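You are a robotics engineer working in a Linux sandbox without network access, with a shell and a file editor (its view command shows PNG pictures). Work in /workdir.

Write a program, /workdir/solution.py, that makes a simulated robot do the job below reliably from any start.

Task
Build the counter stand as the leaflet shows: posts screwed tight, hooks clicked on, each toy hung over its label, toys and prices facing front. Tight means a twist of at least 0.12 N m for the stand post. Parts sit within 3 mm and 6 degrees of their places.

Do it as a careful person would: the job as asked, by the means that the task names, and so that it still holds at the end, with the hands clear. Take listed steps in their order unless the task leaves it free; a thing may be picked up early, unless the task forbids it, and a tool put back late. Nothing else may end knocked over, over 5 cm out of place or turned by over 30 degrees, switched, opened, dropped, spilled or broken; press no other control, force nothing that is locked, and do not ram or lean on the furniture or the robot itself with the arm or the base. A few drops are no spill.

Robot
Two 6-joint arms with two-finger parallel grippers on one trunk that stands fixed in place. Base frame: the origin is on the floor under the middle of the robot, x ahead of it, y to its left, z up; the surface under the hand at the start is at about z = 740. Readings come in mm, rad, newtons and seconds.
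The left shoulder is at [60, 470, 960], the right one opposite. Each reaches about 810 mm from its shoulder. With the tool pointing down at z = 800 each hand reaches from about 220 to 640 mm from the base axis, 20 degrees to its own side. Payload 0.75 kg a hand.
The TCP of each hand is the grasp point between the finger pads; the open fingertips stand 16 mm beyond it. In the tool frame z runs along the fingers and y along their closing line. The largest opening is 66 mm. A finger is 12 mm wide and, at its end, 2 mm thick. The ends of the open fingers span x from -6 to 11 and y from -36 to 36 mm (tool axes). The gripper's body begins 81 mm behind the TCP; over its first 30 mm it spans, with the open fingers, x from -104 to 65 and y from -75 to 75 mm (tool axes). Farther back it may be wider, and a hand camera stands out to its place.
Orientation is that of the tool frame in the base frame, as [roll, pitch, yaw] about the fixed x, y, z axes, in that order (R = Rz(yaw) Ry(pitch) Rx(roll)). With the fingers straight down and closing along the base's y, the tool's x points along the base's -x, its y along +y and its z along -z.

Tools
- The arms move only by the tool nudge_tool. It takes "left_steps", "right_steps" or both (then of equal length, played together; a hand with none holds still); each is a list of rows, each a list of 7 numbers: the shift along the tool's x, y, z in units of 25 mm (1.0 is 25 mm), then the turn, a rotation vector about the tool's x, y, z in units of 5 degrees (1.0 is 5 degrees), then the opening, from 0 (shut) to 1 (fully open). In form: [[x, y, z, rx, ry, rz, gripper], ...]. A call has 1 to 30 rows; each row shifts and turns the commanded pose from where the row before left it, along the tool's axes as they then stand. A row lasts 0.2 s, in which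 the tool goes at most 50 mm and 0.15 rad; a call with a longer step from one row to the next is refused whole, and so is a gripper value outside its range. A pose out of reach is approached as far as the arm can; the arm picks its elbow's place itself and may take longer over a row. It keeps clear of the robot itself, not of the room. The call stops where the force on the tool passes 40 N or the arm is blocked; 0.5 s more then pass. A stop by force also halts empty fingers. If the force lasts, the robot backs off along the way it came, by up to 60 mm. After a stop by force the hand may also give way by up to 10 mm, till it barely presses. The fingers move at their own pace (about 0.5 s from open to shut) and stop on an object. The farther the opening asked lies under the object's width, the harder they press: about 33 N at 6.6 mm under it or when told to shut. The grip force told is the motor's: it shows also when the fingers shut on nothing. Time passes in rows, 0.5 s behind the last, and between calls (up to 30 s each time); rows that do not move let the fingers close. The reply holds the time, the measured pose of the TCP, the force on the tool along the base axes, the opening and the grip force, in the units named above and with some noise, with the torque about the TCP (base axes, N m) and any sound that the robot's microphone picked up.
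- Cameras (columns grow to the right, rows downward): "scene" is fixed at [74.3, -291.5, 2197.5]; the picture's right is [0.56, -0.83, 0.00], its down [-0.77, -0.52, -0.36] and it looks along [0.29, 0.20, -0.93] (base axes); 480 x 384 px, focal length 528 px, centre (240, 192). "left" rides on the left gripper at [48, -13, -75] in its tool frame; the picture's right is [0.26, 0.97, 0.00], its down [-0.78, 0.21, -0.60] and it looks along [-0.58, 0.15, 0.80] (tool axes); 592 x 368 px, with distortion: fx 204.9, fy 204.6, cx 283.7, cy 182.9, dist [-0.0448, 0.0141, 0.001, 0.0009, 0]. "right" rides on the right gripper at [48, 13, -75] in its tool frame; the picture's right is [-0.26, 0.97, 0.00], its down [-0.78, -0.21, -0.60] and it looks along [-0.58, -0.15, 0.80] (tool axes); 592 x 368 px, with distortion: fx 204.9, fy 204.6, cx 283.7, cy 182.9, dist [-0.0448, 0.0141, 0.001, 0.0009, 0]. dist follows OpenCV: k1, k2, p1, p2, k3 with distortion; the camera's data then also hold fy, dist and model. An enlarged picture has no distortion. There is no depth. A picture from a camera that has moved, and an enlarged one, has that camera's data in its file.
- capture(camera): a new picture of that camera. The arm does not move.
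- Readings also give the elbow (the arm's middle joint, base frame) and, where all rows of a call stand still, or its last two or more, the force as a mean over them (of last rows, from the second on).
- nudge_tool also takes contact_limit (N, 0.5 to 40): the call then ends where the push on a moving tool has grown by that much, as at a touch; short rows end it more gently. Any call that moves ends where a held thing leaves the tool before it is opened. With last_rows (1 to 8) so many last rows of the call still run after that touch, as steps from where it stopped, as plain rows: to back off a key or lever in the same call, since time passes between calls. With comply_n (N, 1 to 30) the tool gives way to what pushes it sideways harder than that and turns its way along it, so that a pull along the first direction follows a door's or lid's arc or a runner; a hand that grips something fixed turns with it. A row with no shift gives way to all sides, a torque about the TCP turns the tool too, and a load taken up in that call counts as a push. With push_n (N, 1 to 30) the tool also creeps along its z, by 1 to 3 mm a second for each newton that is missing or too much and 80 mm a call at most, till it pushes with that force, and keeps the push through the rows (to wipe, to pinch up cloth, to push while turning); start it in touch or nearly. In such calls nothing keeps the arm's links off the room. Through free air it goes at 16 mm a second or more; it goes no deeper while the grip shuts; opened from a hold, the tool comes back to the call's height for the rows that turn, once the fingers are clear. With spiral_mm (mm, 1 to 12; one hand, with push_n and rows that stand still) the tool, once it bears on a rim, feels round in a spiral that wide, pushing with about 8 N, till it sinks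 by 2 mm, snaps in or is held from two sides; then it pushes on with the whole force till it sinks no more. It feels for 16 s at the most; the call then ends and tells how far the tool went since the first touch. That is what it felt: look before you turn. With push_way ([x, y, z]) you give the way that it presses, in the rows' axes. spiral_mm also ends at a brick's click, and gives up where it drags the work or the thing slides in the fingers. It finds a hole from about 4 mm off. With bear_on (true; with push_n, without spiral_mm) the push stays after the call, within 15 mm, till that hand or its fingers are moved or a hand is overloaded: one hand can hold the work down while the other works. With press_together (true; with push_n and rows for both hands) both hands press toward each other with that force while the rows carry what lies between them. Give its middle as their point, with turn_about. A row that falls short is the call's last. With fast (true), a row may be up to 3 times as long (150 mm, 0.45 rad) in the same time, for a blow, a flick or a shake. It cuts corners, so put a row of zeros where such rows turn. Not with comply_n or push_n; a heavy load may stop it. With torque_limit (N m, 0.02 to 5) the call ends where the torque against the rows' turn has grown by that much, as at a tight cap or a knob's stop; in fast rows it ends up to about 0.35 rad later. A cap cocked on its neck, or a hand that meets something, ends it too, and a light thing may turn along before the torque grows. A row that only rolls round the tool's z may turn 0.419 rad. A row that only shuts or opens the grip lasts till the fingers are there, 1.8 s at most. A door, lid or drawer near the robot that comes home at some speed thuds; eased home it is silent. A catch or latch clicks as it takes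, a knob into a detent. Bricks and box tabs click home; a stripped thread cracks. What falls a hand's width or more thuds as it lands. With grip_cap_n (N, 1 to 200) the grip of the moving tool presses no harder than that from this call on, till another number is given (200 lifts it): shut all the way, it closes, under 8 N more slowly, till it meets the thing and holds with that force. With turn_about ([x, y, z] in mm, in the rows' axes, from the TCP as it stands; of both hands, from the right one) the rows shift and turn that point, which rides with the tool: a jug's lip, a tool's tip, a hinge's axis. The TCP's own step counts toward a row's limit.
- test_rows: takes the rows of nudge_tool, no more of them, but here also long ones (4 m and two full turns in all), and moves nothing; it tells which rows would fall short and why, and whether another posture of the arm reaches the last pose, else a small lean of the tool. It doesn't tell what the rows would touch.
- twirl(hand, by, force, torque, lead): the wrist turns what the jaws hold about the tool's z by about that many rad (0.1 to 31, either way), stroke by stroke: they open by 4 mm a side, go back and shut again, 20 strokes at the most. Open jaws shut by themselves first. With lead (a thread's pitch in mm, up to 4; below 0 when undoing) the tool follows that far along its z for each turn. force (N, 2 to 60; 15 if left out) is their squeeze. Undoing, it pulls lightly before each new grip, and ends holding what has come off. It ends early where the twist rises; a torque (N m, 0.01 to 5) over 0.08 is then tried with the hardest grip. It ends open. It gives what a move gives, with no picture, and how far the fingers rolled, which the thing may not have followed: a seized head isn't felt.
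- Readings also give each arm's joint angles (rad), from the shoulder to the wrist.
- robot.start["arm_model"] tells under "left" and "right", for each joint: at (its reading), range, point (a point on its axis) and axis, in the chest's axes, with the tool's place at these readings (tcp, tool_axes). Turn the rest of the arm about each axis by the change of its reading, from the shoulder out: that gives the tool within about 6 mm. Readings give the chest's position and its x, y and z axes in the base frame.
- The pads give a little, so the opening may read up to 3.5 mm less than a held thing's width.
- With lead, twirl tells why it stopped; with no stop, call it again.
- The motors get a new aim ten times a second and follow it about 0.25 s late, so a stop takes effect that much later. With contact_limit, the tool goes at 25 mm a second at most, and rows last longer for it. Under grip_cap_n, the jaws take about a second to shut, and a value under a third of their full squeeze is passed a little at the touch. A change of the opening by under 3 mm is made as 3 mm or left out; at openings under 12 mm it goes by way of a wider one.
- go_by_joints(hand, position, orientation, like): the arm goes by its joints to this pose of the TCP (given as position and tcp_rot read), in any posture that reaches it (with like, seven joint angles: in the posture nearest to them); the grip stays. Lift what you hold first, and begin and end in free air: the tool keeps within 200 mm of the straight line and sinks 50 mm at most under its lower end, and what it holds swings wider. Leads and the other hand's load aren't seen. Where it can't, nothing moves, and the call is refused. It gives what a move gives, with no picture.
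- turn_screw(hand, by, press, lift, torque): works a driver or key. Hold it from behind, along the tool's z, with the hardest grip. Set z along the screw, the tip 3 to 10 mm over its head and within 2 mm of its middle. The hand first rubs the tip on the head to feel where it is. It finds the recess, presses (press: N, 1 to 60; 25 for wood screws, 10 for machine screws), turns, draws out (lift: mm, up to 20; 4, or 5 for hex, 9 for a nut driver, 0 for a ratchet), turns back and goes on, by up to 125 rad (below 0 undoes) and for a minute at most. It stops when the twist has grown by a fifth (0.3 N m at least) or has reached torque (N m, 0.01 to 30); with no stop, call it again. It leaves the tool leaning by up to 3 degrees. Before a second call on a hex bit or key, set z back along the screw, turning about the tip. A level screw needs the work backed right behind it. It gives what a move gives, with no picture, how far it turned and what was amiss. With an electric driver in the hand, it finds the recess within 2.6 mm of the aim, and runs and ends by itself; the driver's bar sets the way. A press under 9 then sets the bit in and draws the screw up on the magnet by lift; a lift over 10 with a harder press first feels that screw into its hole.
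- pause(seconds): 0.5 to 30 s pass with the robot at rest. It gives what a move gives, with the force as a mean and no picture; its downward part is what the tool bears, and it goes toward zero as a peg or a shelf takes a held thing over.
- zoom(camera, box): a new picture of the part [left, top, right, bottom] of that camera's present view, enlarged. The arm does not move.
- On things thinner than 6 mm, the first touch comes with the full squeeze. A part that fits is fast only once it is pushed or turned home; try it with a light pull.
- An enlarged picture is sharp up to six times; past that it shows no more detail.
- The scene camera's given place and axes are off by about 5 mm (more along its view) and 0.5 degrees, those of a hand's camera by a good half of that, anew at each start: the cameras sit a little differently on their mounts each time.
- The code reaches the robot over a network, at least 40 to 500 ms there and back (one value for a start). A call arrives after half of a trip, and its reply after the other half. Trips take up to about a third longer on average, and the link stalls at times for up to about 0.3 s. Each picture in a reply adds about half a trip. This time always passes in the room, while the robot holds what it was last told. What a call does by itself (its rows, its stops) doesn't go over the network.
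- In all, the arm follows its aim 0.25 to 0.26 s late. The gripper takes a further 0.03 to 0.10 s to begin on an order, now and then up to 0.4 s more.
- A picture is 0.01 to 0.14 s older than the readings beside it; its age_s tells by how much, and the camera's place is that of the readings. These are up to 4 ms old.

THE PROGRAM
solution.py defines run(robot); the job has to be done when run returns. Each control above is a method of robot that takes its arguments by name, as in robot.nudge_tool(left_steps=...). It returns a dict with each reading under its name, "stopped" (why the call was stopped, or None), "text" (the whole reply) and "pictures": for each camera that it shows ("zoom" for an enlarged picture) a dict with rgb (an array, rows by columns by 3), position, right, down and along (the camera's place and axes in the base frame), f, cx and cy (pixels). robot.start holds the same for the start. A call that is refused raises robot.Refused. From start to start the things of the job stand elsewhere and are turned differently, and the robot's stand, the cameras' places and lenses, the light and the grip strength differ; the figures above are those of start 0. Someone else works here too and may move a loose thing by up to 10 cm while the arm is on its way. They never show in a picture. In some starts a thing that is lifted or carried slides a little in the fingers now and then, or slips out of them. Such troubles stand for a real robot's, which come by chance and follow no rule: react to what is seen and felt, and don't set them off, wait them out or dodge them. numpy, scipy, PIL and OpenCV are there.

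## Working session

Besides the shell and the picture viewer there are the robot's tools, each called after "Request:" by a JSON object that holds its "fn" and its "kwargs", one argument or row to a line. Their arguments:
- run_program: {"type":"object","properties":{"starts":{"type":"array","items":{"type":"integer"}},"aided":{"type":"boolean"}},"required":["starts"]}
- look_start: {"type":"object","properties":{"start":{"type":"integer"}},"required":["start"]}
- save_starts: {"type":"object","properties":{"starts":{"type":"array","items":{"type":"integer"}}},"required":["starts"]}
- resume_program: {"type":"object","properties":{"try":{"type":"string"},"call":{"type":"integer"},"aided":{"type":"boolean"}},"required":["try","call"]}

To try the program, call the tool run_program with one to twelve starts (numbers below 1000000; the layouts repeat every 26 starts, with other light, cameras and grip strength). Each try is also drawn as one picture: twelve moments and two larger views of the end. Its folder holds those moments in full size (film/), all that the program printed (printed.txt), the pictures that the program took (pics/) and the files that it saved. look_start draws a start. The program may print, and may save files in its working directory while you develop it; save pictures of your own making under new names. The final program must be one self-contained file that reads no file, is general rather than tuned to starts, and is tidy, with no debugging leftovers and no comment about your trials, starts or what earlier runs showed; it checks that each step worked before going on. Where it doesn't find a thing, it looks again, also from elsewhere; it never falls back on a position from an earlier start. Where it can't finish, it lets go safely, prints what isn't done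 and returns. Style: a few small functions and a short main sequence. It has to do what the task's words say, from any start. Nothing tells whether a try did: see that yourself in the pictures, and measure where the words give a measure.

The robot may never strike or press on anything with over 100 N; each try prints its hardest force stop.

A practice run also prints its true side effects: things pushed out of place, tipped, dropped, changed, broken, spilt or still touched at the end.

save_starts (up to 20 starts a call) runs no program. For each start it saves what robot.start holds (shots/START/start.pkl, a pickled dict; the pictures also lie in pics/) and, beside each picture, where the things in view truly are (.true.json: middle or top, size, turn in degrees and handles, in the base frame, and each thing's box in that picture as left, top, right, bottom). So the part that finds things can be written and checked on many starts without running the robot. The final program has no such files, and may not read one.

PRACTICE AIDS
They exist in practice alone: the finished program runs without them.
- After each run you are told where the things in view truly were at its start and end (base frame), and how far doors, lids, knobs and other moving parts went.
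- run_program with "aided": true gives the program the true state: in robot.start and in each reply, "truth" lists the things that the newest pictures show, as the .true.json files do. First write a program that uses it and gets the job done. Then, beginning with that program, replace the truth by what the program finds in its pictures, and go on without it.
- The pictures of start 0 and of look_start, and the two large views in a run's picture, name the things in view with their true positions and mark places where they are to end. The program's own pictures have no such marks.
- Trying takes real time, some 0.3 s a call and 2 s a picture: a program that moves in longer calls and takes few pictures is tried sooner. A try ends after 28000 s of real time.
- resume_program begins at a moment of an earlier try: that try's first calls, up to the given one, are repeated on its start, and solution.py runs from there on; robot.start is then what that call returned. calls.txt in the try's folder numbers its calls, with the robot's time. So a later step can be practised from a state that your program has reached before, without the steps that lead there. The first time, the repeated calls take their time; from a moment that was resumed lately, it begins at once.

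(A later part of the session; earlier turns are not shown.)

```bash
cd /workdir && cat src/40* src/45* src/50*
```

```text
# ------------------------------------------------------------------------------------- fitting outlines to pictures

DIRECTIONS = 8
LIGHT = ((np.arange(256) / 255) ** 2.2).astype("f4")


def camera_pose(data):
    left, _, right = np.linalg.svd(np.array([data["right"], data["down"], data["along"]]).T)
    return np.r_[np.c_[left @ right, data["position"]], [[0, 0, 0, 1]]]


def edge_maps(rgb):
    """For each of some directions, how surely (0 to 255) an edge runs that way near each pixel."""
    tone = cv2.GaussianBlur(np.sqrt(rgb.astype("f4") + 10) * 20, (0, 0), 0.9)
    dx, dy = cv2.Sobel(tone, -1, 1, 0, scale=1 / 8), cv2.Sobel(tone, -1, 0, 1, scale=1 / 8)
    xx, xy, yy = (cv2.transform(product, np.ones((1, 3))) for product in (dx * dx, dx * dy, dy * dy))
    sure, maps = 255 * (xx + yy) / (xx + yy + 9), []
    for angle in np.arange(DIRECTIONS, dtype="f4") * np.pi / DIRECTIONS:
        share = (xx * np.sin(angle) ** 2 - xy * np.sin(2 * angle) + yy * np.cos(angle) ** 2) / (xx + yy + 1e-3)
        response = (sure * np.square(np.square(share))).astype("u1")
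        maps.append(cv2.GaussianBlur(cv2.dilate(response, np.ones((3, 3), "u1")), (0, 0), 1))
    return np.array(maps)


def windows_on(maps, reach):
    """For each pixel of the edge maps, and for some beyond their border, the square that reaches so far round it."""
    side = 2 * reach + 1
    return sliding_window_view(np.pad(maps, [(0, 0), (side, side), (side, side)], "edge"), (side, side), axis=(1, 2))


@dataclass
class Fit:
    """A pose in the camera, the share of the outline that shows there, and the pose's information matrix."""
    pose: np.ndarray
    share: float
    weight: np.ndarray
    surprise: float
    merit: float


class Picture:
    """An enlarged picture, which is free of distortion."""

    def __init__(self, data):
        self.rgb, self.focal, self.centre = data["rgb"], data["f"], np.array([data["cx"], data["cy"]]) - 0.5
        self.size = np.array(self.rgb.shape[1::-1])
        self.light, self.maps = cv2.GaussianBlur(LIGHT[self.rgb], (0, 0), 0.6), {}

    def project(self, points):
        return points[..., :2] / points[..., 2:].clip(1) * self.focal + self.centre

    def holds(self, points):
        pixels = self.project(points)
        return (points[:, 2] > 35) & (pixels > 3).all(1) & (pixels < self.size - 4).all(1)

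    def light_at(self, pixels):
        return cv2.remap(self.light, pixels.astype("f4"), None, cv2.INTER_CUBIC, borderMode=cv2.BORDER_REPLICATE)

    def flow(self, placed, points):
        """How the pixels of a body's points move with a twist of the body."""
        seen = apply(placed, points)
        shift = (placed[:2, :3] - (seen[:, :2] / seen[:, 2:])[..., None] * placed[2, :3]) / seen[:, 2:, None]
        return self.focal * np.concatenate([shift, np.cross(points[:, None], shift)], -1)

    def outline(self, shape, placed, screens, count):
        """At most `count` points of a shape's outline that lie in the picture and behind none of the screens."""
        points, ways = shape.outline(inv(placed)[:3, 3], 4 * count)
        kept = np.flatnonzero(self.holds(apply(placed, points)))
        kept = kept[::1 + len(kept) // (2 * count)]
        kept = kept[~hidden(apply(placed, points[kept]), np.zeros(3), screens)]
        kept = kept[np.linspace(0, len(kept) - 1, min(count, len(kept))).astype(int)]
        return points[kept], ways[kept]

    def nearest_edges(self, pixels, normals, reach):
        """How far along each normal the likeliest edge lies, and how sure (0 to 1) it is."""
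        offsets = np.arange(-reach - 1, reach + 1.1, 0.5)
        lanes = [self.light_at((pixels + side * normals[:, ::-1] * [1, -1])[:, None]
                               + normals[:, None] * offsets[:, None]) for side in (-1.5, 0, 1.5)]
        light = sum(lanes) / 3
        slope = norm(light[:, 2:] - light[:, :-2], axis=2)
        before, peak, after = slope[:, :-2], slope[:, 1:-1], slope[:, 2:]
        across = peak - norm(lanes[2] - lanes[0], axis=2)[:, 2:-2] / 3
        contrast = across.clip(0) * 116 / (light[:, 2:-2].mean(2).clip(0) + 0.003) ** 0.545
        sure = ((peak > before) & (peak >= after) & (contrast > 2.5)) * contrast / (contrast + 12)
        best = np.arange(len(pixels)), (sure * np.exp(-(offsets[2:-2] / reach) ** 2)).argmax(1)
        exact = offsets[2:-2] + ((before - after) / np.minimum(before + after - 2 * peak, -1e-6)).clip(-1, 1) / 4
        return exact[best], sure[best]

    def edges(self, scale):
        if scale not in self.maps:
            small = cv2.resize(self.rgb, None, fx=1 / scale, fy=1 / scale, interpolation=cv2.INTER_AREA)
            self.maps[scale] = edge_maps(small)
        return self.maps[scale]

    def directions(self, placed, points, ways):
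        x, y = (self.project(apply(placed, points + ways)) - self.project(apply(placed, points))).T
        return np.rint(np.arctan2(y, x) * DIRECTIONS / np.pi).astype(int) % DIRECTIONS

    def slide(self, windows, scale, placed, *probes):
        """The best (score, pose) that comes of sliding a body about; each probe is some of its points and their maps."""
        scores, reach, placed = 1.0, windows.shape[-1] // 2, placed.copy()
        for points, maps in probes:
            cells = ((self.project(apply(placed, points)) + 0.5) // scale).astype(int) + reach + 1
            columns, rows = cells.clip(0, np.subtract(windows.shape[2:0:-1], 1)).T
            scores *= windows[maps, rows, columns].sum(0, dtype="u2") / np.float32(255 * len(points) + 1)
        _, score, _, spot = cv2.minMaxLoc(scores)
        placed[:2, 3] += (np.array(spot) - reach) * scale * apply(placed, probes[0][0])[:, 2].mean() / self.focal
        return score, placed

    def search(self, shape, placed, cov, screens, count):
        """Tries poses round the given one, each at all shifts near by. Returns (score, pose) of the best few."""
        points, ways = self.outline(shape, placed, screens, 100)
        if len(points) < 15:
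            return []
        flow = self.flow(placed, points)
        warp = flow - flow.mean(0)
        wander = 2 * np.sqrt(np.linalg.eigvalsh(flow.mean(0) @ cov @ flow.mean(0).T)[-1]) + 3
        scale = int(np.clip(max(np.sqrt((warp @ cov * warp).sum() / len(warp)) / 3, wander / 16) + 0.5, 1, 6))
        windows = windows_on(self.edges(scale), min(int(wander / scale) + 1, 24))
        draws = RANDOM.multivariate_normal(np.zeros(6), cov, count, check_valid="ignore")
        tried = placed @ screw(draws * np.linspace(0, 2, count)[:, None] ** 0.5)
        results = [self.slide(windows, scale, trial, (points, self.directions(trial, points, ways))) for trial in tried]
        return self.distinct(results, points, 2 * scale)

    def distinct(self, results, points, apart):
        """The best three of some (score, pose) whose points lie so many pixels apart."""
        results = sorted(results, key=lambda result: -result[0])
        pixels, kept = [self.project(apply(placed, points)) for _, placed in results], []
        for k, (score, _) in enumerate(results):
            if len(kept) < 3 and score > 0.85 * results[0][0] and all(
                    norm(pixels[k] - pixels[other], axis=1).mean() > apart for other in kept):
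                kept.append(k)
        return [results[k] for k in kept]

    def refine(self, shape, placed, expected, cov, screens):
        """Pulls an outline that lies nearly right onto the picture's edges."""
        points, ways = self.outline(shape, placed, screens, 220)
        if len(points) < 25:
            return Fit(placed, 0, 0 * cov, 0, -1)
        stiffness, scale = inv(cov), self.focal / apply(placed, points)[:, 2].mean()
        blur = np.hypot(0.4, 0.15 * scale)
        for reach in (5, 4, 3, 2, 2):
            pixels = self.project(apply(placed, points))
            normals = unit(self.project(apply(placed, points + 0.1 * ways)) - pixels)[:, ::-1] * [1, -1]
            offsets, sure = self.nearest_edges(pixels, normals, reach)
            flow = np.einsum("ij,ijk->ik", normals, self.flow(placed, points))
            error, left = twist_of(inv(expected) @ placed), offsets
            for _ in range(4):
                trust = sure / (1 + (left / max(reach / 3, blur)) ** 2) * 30 / len(points) / blur ** 2
                weight = flow.T * trust @ flow
                step = np.linalg.solve(weight + stiffness, flow.T @ (trust * offsets) - stiffness @ error)
                left = offsets - flow @ step
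            placed = placed @ screw(step)
        error = twist_of(inv(expected) @ placed)
        share = np.mean(np.minimum(3 * sure, 1) / (1 + (left / (2 * blur)) ** 4))
        gaps, surprise = norm(np.diff(pixels, axis=0), axis=1), error @ stiffness @ error
        length = gaps.clip(0, 3 * np.median(gaps)).sum() / (6 * shape.radius * scale)
        return Fit(placed, share, weight, surprise, (share - 0.25) * length - 0.012 * surprise)

    def fit(self, shape, expected, cov, screens):
        """The likeliest pose of a shape, given where it is expected in the camera and how surely."""
        found, corners = [(0, expected)], box(*zip(shape.low, shape.high))
        flow = self.flow(expected, corners[apply(expected, corners)[:, 2] > 35])
        warp = flow - flow.sum(0) / max(len(flow), 1)
        rounds = 1 + np.digitize((warp @ cov * warp).sum() / 8, [4 ** 2, 14 ** 2, 50 ** 2])
        for k in range(rounds):
            found = self.distinct([result for _, placed in found for result in
                                   self.search(shape, placed, cov / 8 ** k, screens, 30 if k else 30 * rounds)],
                                  corners, 3)
        fits = [self.refine(shape, placed, expected, cov, screens) for _, placed in found + [(0, expected)]]
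        return max(fits, key=lambda fit: fit.merit)


def hidden(points, eye, screens, grown=0.8):
    """Which points lie behind one of the screens (shape, pose) for the eye."""
    result = np.zeros(len(points), bool)
    rays = unit(points - eye)
    for shape, placed in screens:
        middle = apply(placed, shape.middle) - eye
        near = ~result & (middle @ middle - (rays @ middle).clip(0) ** 2 < (shape.radius + grown) ** 2)
        if near.any():
            back = inv(placed)
            result[near] = shape.hides(apply(back, points[near]), apply(back, eye), grown)
    return result
# ------------------------------------------------------------------------------------------- reading what is printed

TOYS = [("MONKEY", 25, 27), ("BOUNCY BALLS", 27.5, 107), ("SPIN TOPS", 26.5, 58), ("LITTLE FISH", 26.5, 170)]


def ink_of(shape, *lines):
    """The ink on a shape's broad face, at 2 pixels a mm. Each line is (words, left, right, top, bottom)."""
    face = np.zeros((2 * (shape.high - shape.low))[::-2].round().astype(int), "f4")
    for words, *bounds in lines:
        ink = cv2.putText(np.zeros((90, 700), "u1"), words, (10, 65), cv2.FONT_HERSHEY_SIMPLEX, 2, 255, 7)
        x, y, width, height = cv2.boundingRect(ink)
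        left, right, top, bottom = np.rint(np.multiply(bounds, [2, 2, -2, -2]) + 2 * shape.high[[0, 0, 2, 2]]).astype(int)
        face[top:bottom, left:right] = cv2.resize(ink[y:y + height, x:x + width], (right - left, bottom - top),
                                                  interpolation=cv2.INTER_AREA)
    return cv2.GaussianBlur(face, (0, 0), 1.2)


def face_in(picture, shape, placed, screens):
    """A straight view of the broad face that a shape turns to the camera, and a mask of what shows of it."""
    xs, zs = (np.arange(shape.high[k] - 0.25, shape.low[k], -0.5) for k in (0, 2))
    side = np.sign(inv(placed)[1, 3])
    points = apply(placed, box(zs, [side * shape.high[1]], side * xs)[:, ::-1])
    shows = (picture.holds(points) & ~hidden(points, np.zeros(3), screens, 2)).reshape(len(zs), -1)
    pixels = picture.project(points).astype("f4").reshape(len(zs), -1, 2)
    return cv2.remap(picture.rgb, pixels, None, cv2.INTER_CUBIC), np.pad(shows[6:-6, 6:-6], 6)


def agreement(rgb, shows, ink):
    """How well (-1 to 1) the fine dark strokes on a face agree with the ink that is expected there."""
    grey = rgb[..., 1].astype("f4") + 5
    dark = cv2.GaussianBlur(1 - grey / cv2.morphologyEx(grey, cv2.MORPH_CLOSE, np.ones((11, 11))), (0, 0), 1)
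    return unit(dark[shows] - dark[shows].mean()) @ unit(ink[shows] - ink[shows].mean()) if shows.sum() > 150 else 0


CARD_INKS = [ink_of(CARD, (title, -26.5, 26.5, 33.5, bottom), ("I" * 24, -15.5, 17, -16.5, -31), ("3+", -29, -20.5, -38.5, -47.5))
             for title, bottom, _ in TOYS]
PRICE_INK = ink_of(PRICE, ("9", -17.5, -8.5, 16.5, 6.5), ("90", -7, 2, 12.5, 7))


def read_card(rgb, shows, front):
    """How much a face looks like each toy's card: the front by its colour, the back by its title and bar code."""
    if front:
        hue, saturation, _ = cv2.cvtColor(rgb, cv2.COLOR_RGB2HSV)[shows].T.astype(int)
        return np.array([np.sum((abs(hue - toy[2]) < 8) & (saturation > 85)) for toy in TOYS]) / (len(hue) + 200) - 0.1
    rows = np.arange(len(rgb))[:, None]
    return np.array([agreement(rgb, shows & (rows > 46) & (rows < 57), ink) + agreement(rgb, shows & (rows > 130), ink)
                     for ink in CARD_INKS]) / 2


def read_price(rgb, shows, front):
    """How much a face looks like a price holder's printed front, or like its blank back."""
    printed = agreement(rgb, shows, PRICE_INK)
    return np.array([printed if front else 0.7 - max(printed, 0.35)])
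# ------------------------------------------------------------------------------------------------------- the arms

AXES = [2, 1, 1, 2, 1, 2]
LINKS = pose([(0, 0, 0), (0, 0, 0), (59.55, 0, 300), (0, 0, 300), (0, 0, 0), (0, 0, 0), (0, 0, 199.7)])
SPINS = np.pad(np.cross(np.eye(3), np.eye(3)[AXES, None]), [(0, 0), (0, 1), (0, 1)])
LOWEST, HIGHEST = np.array([-2.4, -1.5, 0.55, -3.0, 0.22, -3.0]), np.array([2.4, 1.2, 2.85, 3.0, 2.15, 3.0])
STIFFNESS = np.array([43, 265, 227, 78, 37, 10.4]) * 1000
WEIGHTS = [(1, 7.8, (20, 0, 200)), (2, 4.9, (0, 0, 100)), (3, 3.9, (0, 0, -50)), (5, 6.9, (-9, 0, 91))]
CAMERA_PLACES = {"left": (48.2, -13.0, -74.8), "right": (48.05, 12.55, -75.4)}
WOBBLE = scatter(0.45, 0.08)
WIDEST = 66.0


def bends(joints):
    joints = joints[..., None, None]
    return np.eye(4) + np.sin(joints) * SPINS + (1 - np.cos(joints)) * (SPINS @ SPINS)


def chain(links, joints):
    """The poses of the six links and of the tool."""
    turns, poses = bends(joints), [np.eye(4)]
    for k in range(6):
        poses.append(poses[-1] @ links[k] @ turns[..., k, :, :])
    return poses[1:] + [poses[-1] @ links[6]]


def joints_for(tool):
    """Joint angles of an ideal arm, elbow up and wrist bent forward, for a tool pose given from its shoulder."""
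    x, y, z = np.moveaxis(tool[..., :3, 3] - LINKS[6, 2, 3] * tool[..., :3, 2], -1, 0)
    upper, fore, crook = norm(LINKS[2, :3, 3]), LINKS[3, 2, 3], np.arctan2(LINKS[2, 0, 3], LINKS[2, 2, 3])
    elbow = np.arccos(np.clip((x * x + y * y + z * z - upper ** 2 - fore ** 2) / (2 * upper * fore), -1, 1))
< truncated lines 269-301 >
...LM_BALLS = np.array([*((x, y, -92, 19) for x in (-18, 8) for y in range(-63, 64, 21)),
                       *((x, y, z, 20) for x, z in [(51, -85), (45, -105), (-90, -106), (-90, -122), (-60, -108)]
                         for y in both(13)), *((-8, 0, z, 40) for z in (-125, -160, -200))], float)


def hand_balls(width):
    fingers = FINGER_BALLS + np.sign(FINGER_BALLS) * [0, 0.5, 0, 0] * np.asarray(width)[..., None, None]
    return np.concatenate([fingers, 0 * fingers[..., :1, :] + PALM_BALLS], -2)


def hand_shapes(tool, width):
    return [(PALM, tool)] + [(finger, tool @ pose(y * Y)) for finger, y in zip(FINGERS, both(width / 2))]


def moved(transform, balls):
    centres = apply(transform, balls[..., :3])
    return np.concatenate([centres, 0 * centres[..., :1] + balls[..., 3:]], -1)


def clearance(balls, obstacles, enough=30.0):
    """For each set of balls, its least distance from the obstacles (shape, pose), but no more than `enough`."""
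    flat = balls.reshape(-1, 4)
    gaps, columns = np.full(len(flat), enough), flat.T.copy()
    reach = columns[3] + enough
    for shape, placed in obstacles:
        axes = placed[:3, :3]
        middle, half = axes @ shape.middle + placed[:3, 3], abs(axes) @ (shape.high - shape.middle)
        near = np.flatnonzero(abs(columns[2] - middle[2]) < reach + half[2])
        for k in (1, 0):
            near = near[abs(columns[k, near] - middle[k]) < reach[near] + half[k]]
        if len(near):
            found = shape.distance((flat[near, :3] - placed[:3, 3]) @ axes) - flat[near, 3]
            gaps[near] = np.minimum(gaps[near], found)
    return gaps.reshape(balls.shape[:-1]).min(-1)


class Camera(Frame):
    def __init__(self, belief, name, data, arm=None):
        self.name, self.arm, self.told = name, arm, camera_pose(data)
        self.focal, self.centre = data["f"], np.array([data["cx"], data["cy"]])
        self.size = np.array(data["rgb"].shape[1::-1])
        if arm:
            self.told = pose(CAMERA_PLACES[name], turn_of(inv(arm.tool.pose) @ self.told))
        super().__init__(belief, arm and arm.tool, self.told, scatter(2.5, 0.3) if arm else scatter((5, 5, 10), 0.5))

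    def covers(self, point):
        x, y, z = apply(inv(self.pose), point)
        return (np.abs([x, y]) * self.focal < 0.65 * self.size * z).all()


class Arm:
    """An arm whose true geometry is learnt from pictures, and whose sag and stiction are learnt as it moves."""

    def __init__(self, world, side):
        self.world, self.side, self.sign = world, side, 1 if side == "left" else -1
        self.shoulder = pose((60, 470 * self.sign, 960))
        self.links = [Frame(world.belief, None, self.shoulder, scatter(7, (0.4, 0.4, 1)))]
        for link, axis, offset in zip(LINKS[1:], AXES[1:], (0.7, 0.7, 3, 3, 3)):
            cov = scatter(1, 0.2 + offset * np.eye(3)[axis])
            self.links.append(Frame(world.belief, self.links[-1], link, cov))
        self.tool = Frame(world.belief, self.links[-1], LINKS[6], WOBBLE)
        self.tips = Body(world.belief, "fingertips", FINGERTIPS)
        self.tips.put(self.tool, np.eye(4), scatter(0.1, 0.2))
        self.read(world.robot.start)
        self.camera = Camera(world.belief, side, world.robot.start["pictures"][side], self)
        self.aim, self.astray, self.goal = self.reading, True, self.joints
        self.opening, self.held = WIDEST, None
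        self.give = np.array([[0, -1.5, -1, 0, 0, 0], [0, -2.4, -2.7, -13, -7, 0], [4.5, 11, 6.7, 2, 2, 5]]).T / 1000
        self.give_cov = np.eye(3) * (abs(self.give[:, None]) / 4 + [0.002, 0, 0]) ** 2

    def read(self, reply):
        turn = Rotation.from_euler("xyz", reply[self.side + "_tcp_rot"]).as_rotvec()
        self.reading, self.width = pose(reply[self.side + "_position"], turn), reply[self.side + "_width"]
        self.moment, self.squeeze = reply[self.side + "_moment"], reply[self.side + "_gripper_force"]
        self.force = np.array(reply[self.side + "_wrist_force"])  # DEV
        self.bend_to(self.reading)

    def bend_to(self, reading):
        self.joints = joints_for(inv(self.shoulder) @ reading)
        for link, bend in zip(self.links, bends(self.joints)):
            link.joint = bend

    @property
    def other(self):
        return next(arm for arm in self.world.arms if arm is not self)

    def poses(self, joints):
        return chain([frame.local for frame in (*self.links, self.tool)], joints)

    def solve(self, tool):
        """Joint angles for true tool poses; those out of reach come out with no leeway."""
        back = inv(self.links[0].local)
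        joints = ideal = joints_for(back @ tool)
        for _ in range(3):
            joints = (joints + ideal - joints_for(back @ self.poses(joints)[6]) + np.pi) % (2 * np.pi) - np.pi
        return np.where(leeway(ideal)[..., None] > -0.12, joints, ideal)

    def shapes(self, joints=None, width=None):
        links = self.poses(self.joints if joints is None else joints)
        hand = hand_shapes(links[6], self.width if width is None else width)
        return [(UPPER_ARM, links[1]), (FOREARM, links[3])] + hand

    def room(self, joints, obstacles, width=None, load=None):
        """How far the arm, and the balls of a load in its tool, stay from the obstacles and from the arm itself."""
        links = self.poses(joints)
        hand = moved(links[6], hand_balls(self.width if width is None else width))
        if load is not None:
            hand = np.concatenate([moved(links[6], load), hand], -2)
        fore = moved(links[3], np.array([(0, 0, z, 40) for z in range(-300, 0, 50)]))
        inside = (hand[..., :-3, :3] - links[3][..., None, :3, 3]) @ links[3][..., :3, :3] - FOREARM.middle
        own = (abs(inside) - FOREARM.high + FOREARM.middle).max(-1) - hand[..., :-3, 3] + 20
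        return np.minimum(clearance(np.concatenate([hand, fore], -2), obstacles), own.min(-1))

    def effort(self, steps, obstacles, widths, least=0.8):
        """How awkward it is for the tool to pass through these poses in turn; infinite where it cannot."""
        joints = self.solve(np.array(steps))
        ease, swing = leeway(joints).min(0), abs(np.diff(joints, axis=0)).max((0, -1))
        able, gaps = (ease > 0) & (swing < 0.9), np.zeros(ease.shape)
        if able.any():
            gaps[able] = self.room(joints[:, able], obstacles, np.broadcast_to(widths, able.shape)[able]).min(0)
        costs = 3 * np.exp(-ease.clip(0) / 0.2) + swing + 4 * np.exp((least - gaps.clip(least)) / 3)
        return np.where(able & (gaps > least), costs, np.inf)

    def load(self):
        return moved(self.held.local, self.held.kind.balls) if self.held else None

    def give_terms(self, joints, ways):
        links = chain(LINKS, joints)
        gravity = sum(-weight * levers(links, apply(links[k], point))[0][..., 2] * (np.arange(6) <= k)
                      for k, weight, point in WEIGHTS) / 1000
        return np.stack(np.broadcast_arrays(1.0, gravity, ways), -1)

    def command(self, joints, ways=0.0):
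        """What the motors have to be told for joints that move these ways to get to these angles."""
        return joints + (self.give * self.give_terms(joints, ways)).sum(-1)

    def aim_for(self, commands):
        return self.shoulder @ chain(LINKS, commands)[6]

    def play(self, commands, **options):
        aims = [self.aim]
        for aim in self.aim_for(commands):
            aims.extend(line(aims[-1], aim, 49)[1:])
        steps = inv(aims[:-1]) @ np.array(aims[1:])
        rows = np.c_[steps[:, :3, 3] / 25, turn_of(steps) / (5 * DEG), np.full(len(steps), self.opening / WIDEST)]
        for some in np.array_split(rows, 1 + (len(rows) - 1) // 30):
            self.send(some.tolist(), **options)
        self.aim = aims[-1]

    def send(self, rows, **options):
        reply = self.world.call("nudge_tool", **{self.side + "_steps": rows}, **options)
        if reply["stopped"]:
            self.aim, self.astray, self.goal = self.reading, True, self.joints
            raise Mishap(reply["stopped"])
        if "out of reach" in reply["text"]:
            self.aim, self.astray, self.goal = self.aim_for(self.command(self.joints)), True, self.joints
            raise Mishap(f"the {self.side} arm fell short")

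    def grip(self, opening, **options):
        self.opening = float(np.clip(opening, 0, WIDEST))
        self.send([[0.0] * 6 + [self.opening / WIDEST]], **options)

    def open_to(self, opening):
        if abs(opening - self.opening) > 1:
            self.grip(opening)

    def follow(self, path, pace=40.0, push=0.0, free=True, **options):
        """Goes along a path of joint angles at `pace` mm a row. `push` is added to the motors' aims at its end."""
        path = np.vstack([np.linspace(a, b, 16) for a, b in itertools.pairwise(path)])
        tools = chain(LINKS, path)[6]
        steps = twist_of(inv(tools[:-1]) @ tools[1:])
        lengths = np.max([norm(steps[:, :3], axis=1), 330 * norm(steps[:, 3:], axis=1),
                          200 * abs(np.diff(path, axis=0)).max(1)], 0) + 1e-6
        gone = np.cumsum(lengths) - lengths / 2
        rows = np.r_[0, np.cumsum(lengths / np.minimum(pace, 10 + np.minimum(gone, gone[-1] - gone)))]
        times = np.linspace(0, rows[-1], 2 + int(rows[-1]))
        joints = np.array([np.interp(times, rows, column) for column in path.T]).T
        ways = np.tanh(np.diff(joints, axis=0) / 0.0003)
        commands = self.command(np.vstack([joints, joints[[-1] * 3]]), np.vstack([ways[0], ways, ways[[-1, -1]], 0 * ways[0]]))
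        commands[-4:] += push
        self.play(commands, **options)
        self.goal = joints[-1]
        self.arrive(norm(joints[-1] - joints[0]), ways[-1], free)

    def arrive(self, distance, ways, free):
        """Forgets what held only for the last posture, and learns from where the joints came to rest."""
        kept = np.exp(-distance / 0.8)
        self.tool.local = LINKS[6] @ screw(kept * twist_of(inv(LINKS[6]) @ self.tool.local))
        self.tool.fade(kept)
        self.tool.loosen((1 - kept ** 2) * WOBBLE)
        self.give_cov[:, 0, 0] += (1 - kept ** 2) * 0.0015 ** 2 + 0.0004 ** 2
        if free:
            terms = self.give_terms(self.goal, ways)
            shared = (self.give_cov @ terms[..., None])[..., 0]
            gain = shared * (abs(ways) > 0.8)[:, None] / ((shared * terms).sum(1) + 0.0025 ** 2)[:, None]
            self.give += gain * (self.goal - self.joints).clip(-0.02, 0.02)[:, None]
            self.give_cov -= gain[..., None] * shared[:, None]

    def glide(self, tool, pace=12.0, **options):
        """Moves the tool along a straight line."""
        path = self.solve(line(self.tool.pose, tool, 10))
        if leeway(path).min() < -0.03 or abs(np.diff(path, axis=0)).max() > 0.5:
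            raise NoWay(f"the {self.side} arm cannot follow a straight line here")
        self.follow(path, pace, **options)

    def settle(self, tool, point=(0, 0, 0), within=1.2):
        """Brings the tool, in free air, to a pose near by, until the given point of it is there."""
        for _ in range(5):
            miss = inv(tool) @ self.tool.pose
            if norm(apply(miss, point) - point, axis=-1).max() < within and norm(turn_of(miss)) < within / 120:
                return
            self.glide(tool)
            within *= 1.1

    def route(self, goal):
        """A short clear path of joint angles to the goal, found on a road map that grows as needed."""
        obstacles, load = self.world.obstacles(self), self.load()
        ends = np.array([self.joints, goal])
        tools, gaps = self.poses(ends)[6], self.room(ends, obstacles, load=load)

        def is_clear(joints):
            away = norm(self.poses(joints)[6][:, None, :3, 3] - tools[:, :3, 3], axis=2)
            needed = np.minimum(np.minimum(gaps - 1, 0.7 * gaps) + 0.2 * (away - 30).clip(0), 25).min(1)
            return self.room(joints, obstacles, load=load) > needed

        nodes, checked = ends, {}
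        for spread in (0, 0.5, 1, 1, 1.5, 2, 3):
            shifts = RANDOM.normal(0, 50 * spread, (10, 1, 3)) + np.linspace(40, 220, 10)[:, None, None] * Z
            between = ends[0] + RANDOM.random((12, 1)) * (ends[1] - ends[0]) - [0, 0.4 * spread, 0, 0, 0, 0]
            lifted = pose(shifts[::1 if spread else 3]) @ tools
            new = np.vstack([self.solve(np.vstack([*lifted, tools @ pose((-25 - 25 * spread) * Z)])),
                             between + RANDOM.normal(0, 0.3 * spread, between.shape)][:2 if spread else 1])
            new = new[leeway(new) > 0]
            nodes = np.vstack([nodes, new[is_clear(new)]]) if len(new) else nodes
            lengths = norm((nodes[:, None] - nodes) * [600, 600, 450, 200, 250, 150], axis=2) + 30
            for _ in range(60):
                for edge in [edge for edge in checked if not checked[edge]]:
                    lengths[edge] = lengths[edge[::-1]] = 0
                before, way = dijkstra(lengths, indices=1, return_predecessors=True)[1], [0]
                while before[way[-1]] >= 0:
                    way.append(before[way[-1]])
                if len(way) == 1:
                    break
                for a, b in itertools.pairwise(way):
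                    if (a, b) not in checked:
                        checked[a, b] = is_clear(np.linspace(nodes[a], nodes[b], int(lengths[a, b] / 22) + 3)).all()
                    if not checked[a, b]:
                        break
                else:
                    return nodes[way]
        raise NoWay(f"no clear way for the {self.side} arm")

    def park(self):
        goal = self.solve(facing((40, 250 * self.sign, 1120), -Z, self.sign * X))
        if abs(goal - self.joints).max() > 0.1:
            self.travel(goal)

    def duck(self, eye, spots):
        """If the arm hides many of the spots from the eye, takes it to a place over the trunk where it hides few."""
        if hidden(spots, eye, self.shapes()).mean() > 0.05:
            postures = RANDOM.uniform(LOWEST + 0.05, HIGHEST - 0.05, (3000, 6)) * [1, 1, 1, 0, 1, 0]
            x, y = self.poses(postures)[6][:, :2, 3].T
            postures = postures[(abs(x) < 200) & (abs(y) < 600)]
            self.travel(min([self.joints, *postures[self.room(postures, self.world.obstacles(self)) > 29]],
                            key=lambda joints: hidden(spots, eye, self.shapes(joints)).sum()))

    def travel(self, goal):
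        """Goes through free air to the given joint angles."""
        if self.astray:
            command = self.command(self.joints)
            self.aim, self.astray = self.aim_for(command), False
            like = np.insert(command * np.where(np.equal(AXES, 2), -self.sign, 1), 2, 0)
            self.world.call("go_by_joints", hand=self.side, position=self.aim[:3, 3].tolist(), like=like.tolist(),
                            orientation=Rotation.from_matrix(self.aim[:3, :3]).as_euler("xyz").tolist())
        self.follow(self.route(goal))
```

```bash
cd /workdir && cat src/60* src/65* src/70*
```

```text
# ------------------------------------------------------------------------------------------------------- the world

class World:
    """The robot and all that is known about the table."""

    def __init__(self, robot):
        self.robot, self.belief, self.heard = robot, Belief(), ""
        self.base, self.parts, self.bodies, self.wanted = None, [], [], set()
        self.arms = [Arm(self, side) for side in ("left", "right")]
        self.scene = Camera(self.belief, "scene", robot.start["pictures"]["scene"])

    def call(self, control, **arguments):
        try:
            reply = getattr(self.robot, control)(**arguments)
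        except self.robot.Refused as refusal:
            raise Mishap(str(refusal)) from refusal
        if "left_position" in reply:
            self.heard += reply["text"]
            for arm in self.arms:
                arm.read(reply)
        return reply

    @property
    def stand(self):
        """The base and the parts that sit on it."""
        return [self.base, *(part for part in self.parts if part.parent is part.host)]

    def things(self, *without):
        return [(body.shape, body.pose) for body in self.bodies if body.known and body not in without]

    def obstacles(self, arm, *without, alone=False):
        fixed = [(shape, np.eye(4)) for shape in (TABLE_TOP, *TRUNK, *WALLS)] + self.things(arm.held, *without)
        if heights := [body.shape.high[2] - body.shape.low[2] for body in self.wanted if not body.known]:
            fixed.append((UNEXPLORED, pose(max(heights) * Z)))
        return fixed if alone else fixed + arm.other.shapes()

    def screens(self, camera, *without):
        arms = [part for arm in self.arms for part in arm.shapes() if arm is not camera.arm or part[0] is not PALM]
        return [(shape, np.eye(4)) for shape in TRUNK] + self.things(*without) + arms

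    def snap(self, camera, centre, radius):
        """An enlarged picture of what lies within `radius` of `centre`."""
        seen = apply(inv(camera.pose), centre)
        depth = max(seen[2], 10)
        share = np.clip(radius * camera.focal * norm(seen) / depth ** 2 / camera.size[1], 1 / 12, 1 / 2)
        half = camera.size * share
        return self.zoom(camera, np.clip(seen[:2] / depth * camera.focal + camera.centre, half, camera.size - half), half)

    def zoom(self, camera, pixel, half):
        data = self.call("zoom", camera=camera.name, box=np.r_[pixel - half, pixel + half].tolist())["pictures"]["zoom"]
        if camera.arm:
            camera.arm.bend_to(camera_pose(data) @ inv(camera.told))
        return Picture(data)

    def match(self, camera, picture, body):
        """Fits a body to a fresh picture. Returns the fit, what may hide the body, and the news for the filter."""
        expected, cov, jacobian = body.seen_from(camera)
        about, back = adjoint(pose(body.shape.middle)), inv(camera.pose)
        cov = 1.5 * cov + about @ scatter(0.7, 0.25) @ about.T
        screens = [(KNUCKLES, body.pose)] if body.shape is FINGERTIPS else self.screens(camera, body)
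        screens = [(shape, back @ placed) for shape, placed in screens]
        fit = picture.fit(body.shape, expected, cov, screens)
        return fit, screens, (jacobian, fit.weight, (fit.weight + inv(cov)) @ twist_of(inv(expected) @ fit.pose))

    def measure(self, camera, picture, body, least=0.5):
        """Takes in a body's pose and returns how much of its outline shows; 0 if it is not where it should be."""
        fit, screens, news = self.match(camera, picture, body)
        if fit.share < least or fit.surprise > 30:
            return 0
        self.belief.update(*news)
        body.read_print(picture, fit.pose, screens)
        return fit.share

    def look(self, camera, centre, radius, *bodies):
        picture = self.snap(camera, centre, radius)
        return [self.measure(camera, picture, body) for body in bodies]

    def glimpse(self, body):
        """Whether any camera, from where it is, sees the body where it should be."""
        cameras = [camera for camera in (self.scene, *(arm.camera for arm in self.arms)) if camera.covers(body.middle)]
        return any(self.measure(camera, self.snap(camera, body.middle, body.shape.radius + 20), body, 0.58)
                   for camera in cameras)

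    def holder(self, part):
        return next((arm for arm in self.arms if arm.held is part), None)

    def free_arm(self, place):
        """The empty arm that is nearest to a place."""
        return min(self.arms, key=lambda arm: (arm.held is not None, norm(arm.shoulder[:3, 3] - place)))

    def lookouts(self, arm, spots, wanted, distance):
        """Yields joint angles at which an arm's camera sees the spots, from about that direction and distance."""
        centre, count = spots.mean(0), 2000
        ways = unit(unit(wanted) + RANDOM.normal(0, 1, (count, 3)) * RANDOM.random((count, 1)))
        distances = distance * np.exp(RANDOM.normal(0.15, 0.35, count))
        eyes, aside = centre + ways * distances[:, None], RANDOM.normal(-0.38 * X, (0.06, 0.13, 0), (count, 3))
        cameras = facing(eyes, -ways, RANDOM.normal(0, 1, (count, 3))) @ pose(turn=aside)
        joints = arm.solve(cameras @ inv(arm.camera.local))
        costs = 3 * norm(ways - unit(wanted), axis=1) + 2 * abs(np.log(distances / distance))
        order = np.argsort(costs + 0.4 * norm(joints - arm.joints, axis=1))
        order, obstacles = order[leeway(joints[order]) > 0.05], self.obstacles(arm)
        screens = [part for part in obstacles if part[0].distance(apply(inv(part[1]), spots)).min() > 7]
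        for some in map(np.array, itertools.batched(order, 20)):
            for k in some[arm.room(joints[some], obstacles, WIDEST) > 28]:
                if hidden(spots, eyes[k], screens).mean() < 0.25:
                    yield joints[k]

    def view(self, arm, spots, wanted, distance):
        for joints in itertools.islice(self.lookouts(arm, np.atleast_2d(spots), wanted, distance), 3):
            with contextlib.suppress(NoWay):
                arm.travel(joints)
                return arm.open_to(WIDEST)
        raise NoWay(f"the {arm.side} camera finds no place to look from")
# -------------------------------------------------------------------------------------------- searching the table

WORKPLACE = (200, -580), (830, 700)


def tiles(low, high, side):
    """The middles of tiles, at most so wide, that cover a stretch of the table."""
    return box(*(np.linspace(a, b, 1 + 2 * int(np.ceil((b - a) / side)))[1::2] for a, b in zip(low, high)), [TABLE])


class PlanView(Picture):
    """A stretch of the table as a camera would see it looking straight down, stitched at 1 mm a pixel."""

    def __init__(self, world, camera, low, high):
        self.pose, self.stretch = facing(camera.pose[:3, 3], -Z, -X), (low, high)
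        low, high = np.subtract(low, (50, 130)), np.add(high, 130)
        size = (high - low)[::-1].astype(int)
        on_table = np.array([[0, -1, high[0]], [-1, 0, high[1]], [0, 0, TABLE], [0, 0, 1]])
        total = np.zeros((*size[::-1], 4), "f4")
        for spot in filter(camera.covers, tiles(low, high, 320)):
            picture = world.snap(camera, spot, 230)
            weight = np.outer(*(np.hanning(count) for count in picture.size[::-1]))[..., None] ** 2
            lens = np.r_[np.c_[np.eye(2) * picture.focal, picture.centre], [Z]]
            total += cv2.warpPerspective(np.dstack([picture.rgb * weight, weight]).astype("f4"),
                                         lens @ inv(camera.pose)[:3] @ on_table, size,
                                         flags=cv2.WARP_INVERSE_MAP | cv2.INTER_LINEAR)
        x, y, z = np.r_[high, TABLE] - self.pose[:3, 3]
        super().__init__({"rgb": (total[..., :3] / (total[..., 3:] + 1e-20)).astype("u1"), "f": -z, "cx": y + 0.5,
                          "cy": x + 0.5})
        colour = np.log(cv2.GaussianBlur(self.rgb.astype("f4"), (0, 0), 0.8) + 8)
        self.taken = self.covered(world.screens(camera, *world.bodies)) | (total[..., 3] == 0)
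        self.learn_colours(colour - colour.mean(2, keepdims=True))
        for thing in world.things():
            self.explain(*thing)

    def learn_colours(self, chroma):
        """Takes the commonest colour for the table's, and what lies beyond the table for hidden."""
        sample = RANDOM.choice(chroma[~self.taken], 1000)
        alike = norm(sample[:, None] - sample, axis=2) < 0.05
        self.tint = 1.41 * norm(chroma - sample[alike[alike.sum(1).argmax()]].mean(0), axis=2)
        table = cv2.erode((self.tint < 0.09).astype("u1"), np.ones((7, 7)))
        self.taken |= cv2.fillConvexPoly(table, cv2.convexHull(cv2.findNonZero(table)), 1) == 0

    def covered(self, screens):
        """Which pixels the screens (shape, pose in the room) take up."""
        pixels = np.dstack(np.meshgrid(*((np.arange(n // 4) + 0.5) * n / (n // 4) - 0.5 for n in self.size)))
        points = apply(self.pose, np.insert(np.vstack(pixels) - self.centre, 2, self.focal, 1))
        mask = hidden(points, self.pose[:3, 3], screens, 4).reshape(pixels.shape[:2])
        return cv2.resize(mask.astype("f4"), self.size) > 0.4

    def likeness(self, shape):
        return (0.5 + np.minimum(self.tint - shape.tint[0], shape.tint[1] - self.tint) / 0.08).clip(0, 1)

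    def explain(self, shape, placed):
        """Marks the pixels of a known thing, but not pale things that lie on a rack."""
        covered = self.covered([(shape, placed)])
        inner = cv2.erode(covered.astype("u1"), np.ones((17, 17))) * (shape in RACKS)
        self.taken |= covered & (self.tint > np.where(inner, WARM[0], PALE[0]))

    def evidence(self, shape, scale):
        """The edge maps, followed by a map of what may be the shape and one of what may be something else."""
        inside = 255 * self.likeness(shape)
        layers = np.dstack([inside, 255 - inside, 0 * inside]).astype("u1")
        layers[self.taken] = 110, 230, 255
        layers = cv2.resize(layers, None, fx=1 / scale, fy=1 / scale, interpolation=cv2.INTER_AREA)
        inside, outside, _ = cv2.split(cv2.dilate(layers, np.ones((3, 3))))
        return np.r_[np.where(layers[..., 2] > 200, self.edges(scale) // 2 + 60, self.edges(scale)), [inside, outside]]

    def rate(self, windows, scale, shape, placed):
        """(score, pose) by the edges on a shape's outline and the colours on both sides of it."""
        eye = inv(placed)[:3, 3]
        points, ways = shape.outline(eye, 130 if scale > 1 else 250)
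        beside = points + unit(np.cross(ways, points - eye)) * np.resize([-6, 1.4, 6, -1.4], (len(points), 1))
        on = shape.hides(2 * beside - eye, eye, 0)
        score, placed = self.slide(windows, scale, placed, (points, self.directions(placed, points, ways)),
                                   (beside[on], -2), (beside[~on], -1))
        return score * min(0.45 + 2 * on.mean(), 1), placed

    def proposals(self, shape):
        """(score, pose in the view) of the shape in each way that it can rest, at its best place in each tile."""
        scale, results = int(np.clip(shape.radius / 40, 2, 6)), []
        maps = self.evidence(shape, scale)
        for rest in shape.rests:
            corners = apply(rest, np.vstack(shape.ends))
            side = np.clip(7 * scale * (self.focal / corners[:, 2].max() - 1), 50, 220)
            circle = 2 * np.pi / (len(shape.turns) if rest[2, 2] > 0.99 else 1)
            yaws = np.arange(0, circle, 2.5 * scale / norm(corners[:, :2], axis=1).max())
            windows = windows_on(maps, int(side / 2 / scale) + 2)
            results += [self.rate(windows, scale, shape, placed) for placed in
                        np.vstack(inv(self.pose) @ pose(tiles(*self.stretch, side), yaws[:, None, None] * Z) @ rest)]
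        return sorted(results, key=lambda result: -result[0])

    def candidates(self, body, things, least):
        """Yields, for one place after another, the poses in which a body like this one may lie there."""
        shape, eye, back = body.shape, self.pose[:3, 3], inv(self.pose)
        left = [(1, back @ placed @ slot) for rack, placed in things for slot in STOWED.get((rack, shape), ())]
        left += self.proposals(shape)
        screens = [(CARD, back @ pose(6 * Z) @ placed) for thing, placed in things if thing is CARD]
        for _ in range(20):
            if not left or left[0][0] < least:
                return
            places = self.project(apply(np.array([placed for _, placed in left]), shape.middle))
            near, best, poses = norm(places - places[0], axis=1) < shape.radius / 2.5, left[0][0], []
            for score, placed in itertools.compress(left, near):
                if score > 0.8 * best and len(poses) < 6 and all(shape.mismatch(placed, other) > 0.4 for other in poses):
                    poses.append(placed)
            stowed = best == 1
            left = left[1:] if stowed else list(itertools.compress(left, ~near))
            for _ in range(0 if stowed else 2):
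                poses = [self.fit(shape, placed, body.doubt(self.pose @ placed, eye), screens).pose for placed in poses]
            windows = windows_on(self.evidence(shape, 1), 5 if stowed else 1)
            scores = [self.rate(windows, 1, shape, placed)[0] for placed in poses]
            note('CAND', body.name, round(best, 2), np.round(scores, 2), apply(self.pose @ poses[0], shape.middle).round())  # DEV
            if max(scores) > (0.25 if stowed else least):
                yield [self.pose @ poses[k] for k in np.argsort(scores)[::-1]]


def confirm(world, body, poses, eye):
    """Looks closely, from two sides, whether a body lies in one of these poses."""
    shape, centre = body.shape, apply(poses[0], body.shape.middle)
    arm = world.free_arm(centre)
    arm.other.park()

    def merit(placed):
        body.put(None, placed, body.doubt(placed, eye))
        return world.match(arm.camera, picture, body)[0].merit

    body.looks, placed, shares = Body.looks, poses[0], []
    homeward, across = unit((arm.shoulder[:3, 3] - centre) * [1, 1, 0]), -arm.sign * Y
    while np.count_nonzero(shares) < 2:
        normal = placed[:3, np.argmin(shape.high - shape.low)]
        across = -across if abs(normal[2]) > 0.8 else -np.sign(normal @ across) * unit(normal * [1, 1, 0])
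        spots = (centre + apply(placed, box(*zip(shape.low, shape.high)))) / 2
        world.view(arm, spots, 0.4 * homeward + 1.4 * across + 2 * Z + normal[2] * normal, 150 + shape.radius)
        picture = world.snap(arm.camera, centre, shape.radius + 30)
        if not shares:
            placed = max(poses, key=merit) if len(poses) > 1 else placed
            body.put(None, placed, body.doubt(placed, eye))
        shares.append(world.measure(arm.camera, picture, body, 0.62 if shape is PRICE else 0.5))
        if shares.count(0) > len(shares) / 2:
            return False
    printed = {CARD: body.looks.any(), PRICE: body.looks.max() > 0.55 or sum(shares) > 1.5}.get(shape, True)
    twin = any(other.known and other.shape is shape and norm(other.middle - body.middle) < 8 for other in world.bodies)
    return printed and not twin and apply(body.pose, np.vstack(shape.ends))[:, 2].min() > TABLE - 10


def clear_view(world):
    """Takes the arms out of the scene camera's view of the table."""
    for arm in world.arms:
        arm.park()
    for arm in world.arms:
        with contextlib.suppress(NoWay):
            arm.duck(world.scene.pose[:3, 3], tiles(*WORKPLACE, 50))


def plan_views(world, near):
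    """Yields views of the table: the scene camera's, and then those of the hands, beginning near a place."""
    clear_view(world)
    yield PlanView(world, world.scene, *WORKPLACE)
    for spot in sorted(tiles(*WORKPLACE, 330), key=lambda spot: norm(spot - near)):
        arm = world.free_arm(spot)
        arm.other.park()
        with contextlib.suppress(NoWay):
            world.view(arm, spot, (-0.3, 0, 1), 430)
            yield PlanView(world, arm.camera, spot[:2] - 190, spot[:2] + 190)


def spot_in(world, view, bodies, least):
    """Looks in a plan view for some bodies of the same shape."""
    for poses in view.candidates(bodies[0], world.things(), least):
        with contextlib.suppress(NoWay):
            bodies[0].known = confirm(world, bodies[0], poses, view.pose[:3, 3])
        note('CONFIRM', bodies[0].name, bodies[0].known, bodies[0].middle)  # DEV
        if bodies[0].known:
            view.explain(bodies[0].shape, bodies.pop(0).pose)
        if not bodies:
            return


def find(world, bodies):
    """Searches the table for the bodies. Till they are found, the hands keep higher than they may stand."""
    for body in bodies:
        body.known = False
    world.wanted.update(bodies)
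    try:
        for view in plan_views(world, bodies[0].middle):
            keep_plan(world, view)  # DEV
            for least, shape in itertools.product((0.53, 0.34), dict.fromkeys(body.shape for body in bodies)):
                if missing := [body for body in bodies if body.shape is shape and not body.known]:
                    spot_in(world, view, missing, least - 0.15 if shape in (LEAFLET, BAR, *RACKS) else least)
            if all(body.known for body in bodies):
                return True
        return False
    finally:
        world.wanted -= set(bodies)


def locate_base(world):
    world.base.loosen(scatter((3, 3, 0), (0, 0, 1)))
    if not (world.base.known and world.glimpse(world.base) or find(world, [world.base])):
        raise Mishap("the base is nowhere to be seen")


def calibrate(world, distance, ways):
    """Lets each hand look at the base from these directions, and at its own fingertips."""
    base = world.base
    for arm in world.arms:
        arm.other.park()
        for way in ways:
            with contextlib.suppress(NoWay):
                world.view(arm, apply(base.pose, box(both(100), both(40), [30])), np.multiply(way, [1, arm.sign, 1]), distance)
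                world.look(arm.camera, base.middle, 70 + 0.4 * distance, base)
        world.measure(arm.camera, world.snap(arm.camera, arm.tool.pose[:3, 3], 45), arm.tips, 0.4)
    clear_view(world)
    world.look(world.scene, base.middle, 220, base)
# ------------------------------------------------------------------------------------------- how parts are handled

BACK = pose(-45 * Z)


def pinches(point, closing, ahead, tilts, width, cost=0.0, depth=8.0):
    """Grips (tool pose, width, cost) whose tips reach `depth` mm past a point, tilted about the closing line."""
    return [(facing(point, apply(pose(turn=tilt * DEG * closing), ahead), side * closing)
             @ pose((-3.5, 0, depth - 15.5)), width, cost) for tilt in tilts for side in both(1)]


def opening_for(width):
    return np.minimum(width + 13, WIDEST)


class Kind:
    """A sort of part: its grips, its `way` into its seat, and the `spots` that meet the seat within `slack`."""

    def __init__(self, shape, grips, way, spots, slack=4.5, leans=(0,)):
        self.shape, self.balls, self.way, self.spots = shape, shape.balls(9), way, np.array(spots, float)
        self.turns, self.slack, self.leans = shape.turns, slack, np.array(leans) * DEG
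        tools, widths, costs = (np.array(column) for column in zip(*grips))
        hands = moved(tools @ pose(-Z * [[[0]], [[15]], [[30]]]), hand_balls(opening_for(widths)))
        kept = clearance(hands, [(shape, np.eye(4))]).min(0) > 1.5
        self.grips, self.widths, self.costs = self.turns[:, None] @ tools[kept], widths[kept], costs[kept]

    def handover_costs(self, grip, width):
        """For each grip of a second hand, how near it comes to the hand that has the given grip."""
        giver = [part for back in (0, 20, 45) for part in hand_shapes(grip @ pose(-back * Z), opening_for(width))]
        hands = moved(np.array([self.grips, self.grips @ pose(-25 * Z)]), hand_balls(opening_for(self.widths)))
        gaps = clearance(hands, giver + hand_shapes(grip, width), 16).min(0)
        return np.where(gaps > 5, 6 - gaps / 8 + self.costs, np.inf)

    def handovers(self):
        return np.array([self.handover_costs(*grip).min(0) for grip in zip(self.grips[0], self.widths)])


class Part(Body):
    """A body that belongs at the pose `seat` of another body, its `host`, once its `mates` are in place."""
    spread, propped = 4.0, 9.0

    def __init__(self, belief, name, kind, host, seat, mates=()):
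        super().__init__(belief, name, kind.shape)
        self.kind, self.host, self.seat, self.other_mates = kind, host, seat, mates
        self.done, self.tries = False, 0

    @property
    def mates(self):
        return self.other_mates or [self.host]

    def way(self, run_up=0):
        """The poses by which the part goes into its seat, after one that lies `run_up` mm before them."""
        steps = self.kind.way
        if run_up:
            steps = np.array([pose(run_up * unit(steps[0, :3, 3] - steps[1, :3, 3])) @ steps[0], *steps])
        return self.host.pose @ steps @ self.seat

    def offset(self, goal):
        """How far the spots that meet the seat lie from where they would be in the given pose."""
        spots = self.kind.spots
        return norm(apply(goal @ self.kind.turns, spots) - apply(self.pose, spots), axis=2).max(1).min()

    def sits(self):
        seat = self.host.pose @ self.seat
        tilt = norm(seat[:3, 2] - self.pose[:3, 2]) if self.shape is POST else self.shape.mismatch(seat, self.pose)
        note('SITS', self.name, misfit(self))  # DEV
        return self.offset(seat) < self.kind.slack and tilt < 6 * DEG

    def read_print(self, picture, placed, screens):
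        """Adds up how the part looks, for each flip that keeps its outline and each design, and takes the best flip."""
        middle, read = self.shape.middle * Z, {CARD: read_card, PRICE: read_price}.get(self.shape)
        side = unit(inv(placed)[:3, 3] - middle)[1]
        if read and abs(side) > 0.25:
            rgb, shows = face_in(picture, self.shape, placed, screens)
            scores = np.array([read(rgb[::up, ::up], shows[::up, ::up], front == (side < 0))
                               for up in (1, -1) for front in (True, False)])
            if scores.max() > 0.3 and shows.mean() > 0.35:
                looks = self.looks + scores * shows.mean()
                flip = looks.max(1).argmax()
                note('  PRINT', self.name, flip, scores[flip])  # DEV
                self.looks = looks[np.arange(4) ^ flip]
                self.relabel(pose(middle, np.pi * [0 * X, Z, Y, X][flip]) @ pose(-middle))


def post_grips():
    for z, width, cost in ((50, 20, 0.5), (120, 20, 0), (185, 12, 2)):
        yield from pinches(z * Z, Y, X, (-30, 0, 20, 35, 50, 60), width, cost, 12)
    yield from pinches(13 * Z, Y, X, (30, 36, 42), 28, 4, 6)


def bar_grips():
    for x in (-85, -42, -18, 0, 18, 42, 85):
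        yield from pinches((x, -11.75, 12), Y, -Z, (-45, -38, -20, 0, 20, 38, 45), 3.5, abs(x) / 30, 7)
    for x, side in itertools.product((-85, -42, 0, 42, 85), both(1)):
        yield from pinches((x, -11.75, 11), Z, side * Y, (-35, 0, 35), 22, 1 + abs(x) / 60)


def header_grips():
    for x in range(-100, 101, 25):
        yield from pinches((x, 0, 48), Y, -Z, (0, 20, 32, 42), 4, abs(x) / 30, 13)
    for x in (-50, 0, 50):
        yield from pinches((x, 0, 30), Z, Y, (-35, 0, 35), 60, 4, 6)


def hook_grips():
    for roll in range(-100, 101, 25):
        closing, ahead = apply(pose(turn=roll * DEG * Y), [X, -Z])
        for y in (-30, -56):
            yield from pinches((0, y, 11.8), closing, ahead, (-40, -20, 0, 20, 40), 3, abs(roll) / 100 - y / 60, 7)
    yield from pinches((0, -81.3, 22), Y, -Z, (-90, -45, 0, 45, 90), 2.7, 2, 5)
    yield from pinches((0, 0, -6), X, -Z, range(-180, 1, 30), 24, 1, 6)


def card_grips():
    for side in both(1):
        for x, z, tilts, cost in ((26, 47, range(-15, 106, 15), 0), (26, 32, (60, 90, 120), 0),
                                  (30, -49, range(75, 196, 30), 1)):
            yield from pinches((side * x, 0, z), side * Y, -Z, tilts, 1.6, cost, 7 - 2 * cost)
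    yield from pinches((0, -12, -13), X, Y, (-40, 0, 40), 46, 4, 7)


def price_grips():
    for x in (-15, 0, 15):
        yield from pinches((x, 0, 15), Y, -Z, range(-100, 101, 20), 11, abs(x) / 15, 7)
    yield from pinches((0, 0, 15), X, -Z, range(-180, 180, 30), 52, 1.5, 3)


def drop_way(*heights):
    return pose(np.outer(heights, Z))


POSTS = Kind(POST, post_grips(), drop_way(17, 1), [(0, 0, 0)], 8)
BARS = Kind(BAR, bar_grips(), drop_way(82, 62, 30, 0), [(x, 0, 0) for x in STUDS])
HEADERS = Kind(HEADER, header_grips(), drop_way(31, 8, 0), [(x, 0, 0) for x in STUDS])
HOOKS = Kind(HOOK, hook_grips(), drop_way(26, 0), [(0, 0, -15)])
PRICES = Kind(PRICE, price_grips(), drop_way(20, -1), [(0, 0, 0)])
CARDS = Kind(CARD, card_grips(), pose([(0, -46, 8), (0, -38, 8), (0, -24, 3), (0, 0, 2)]), [(0, 0, 43)],
             leans=(0, -20, 20, -35, 35, -45, 45))
```

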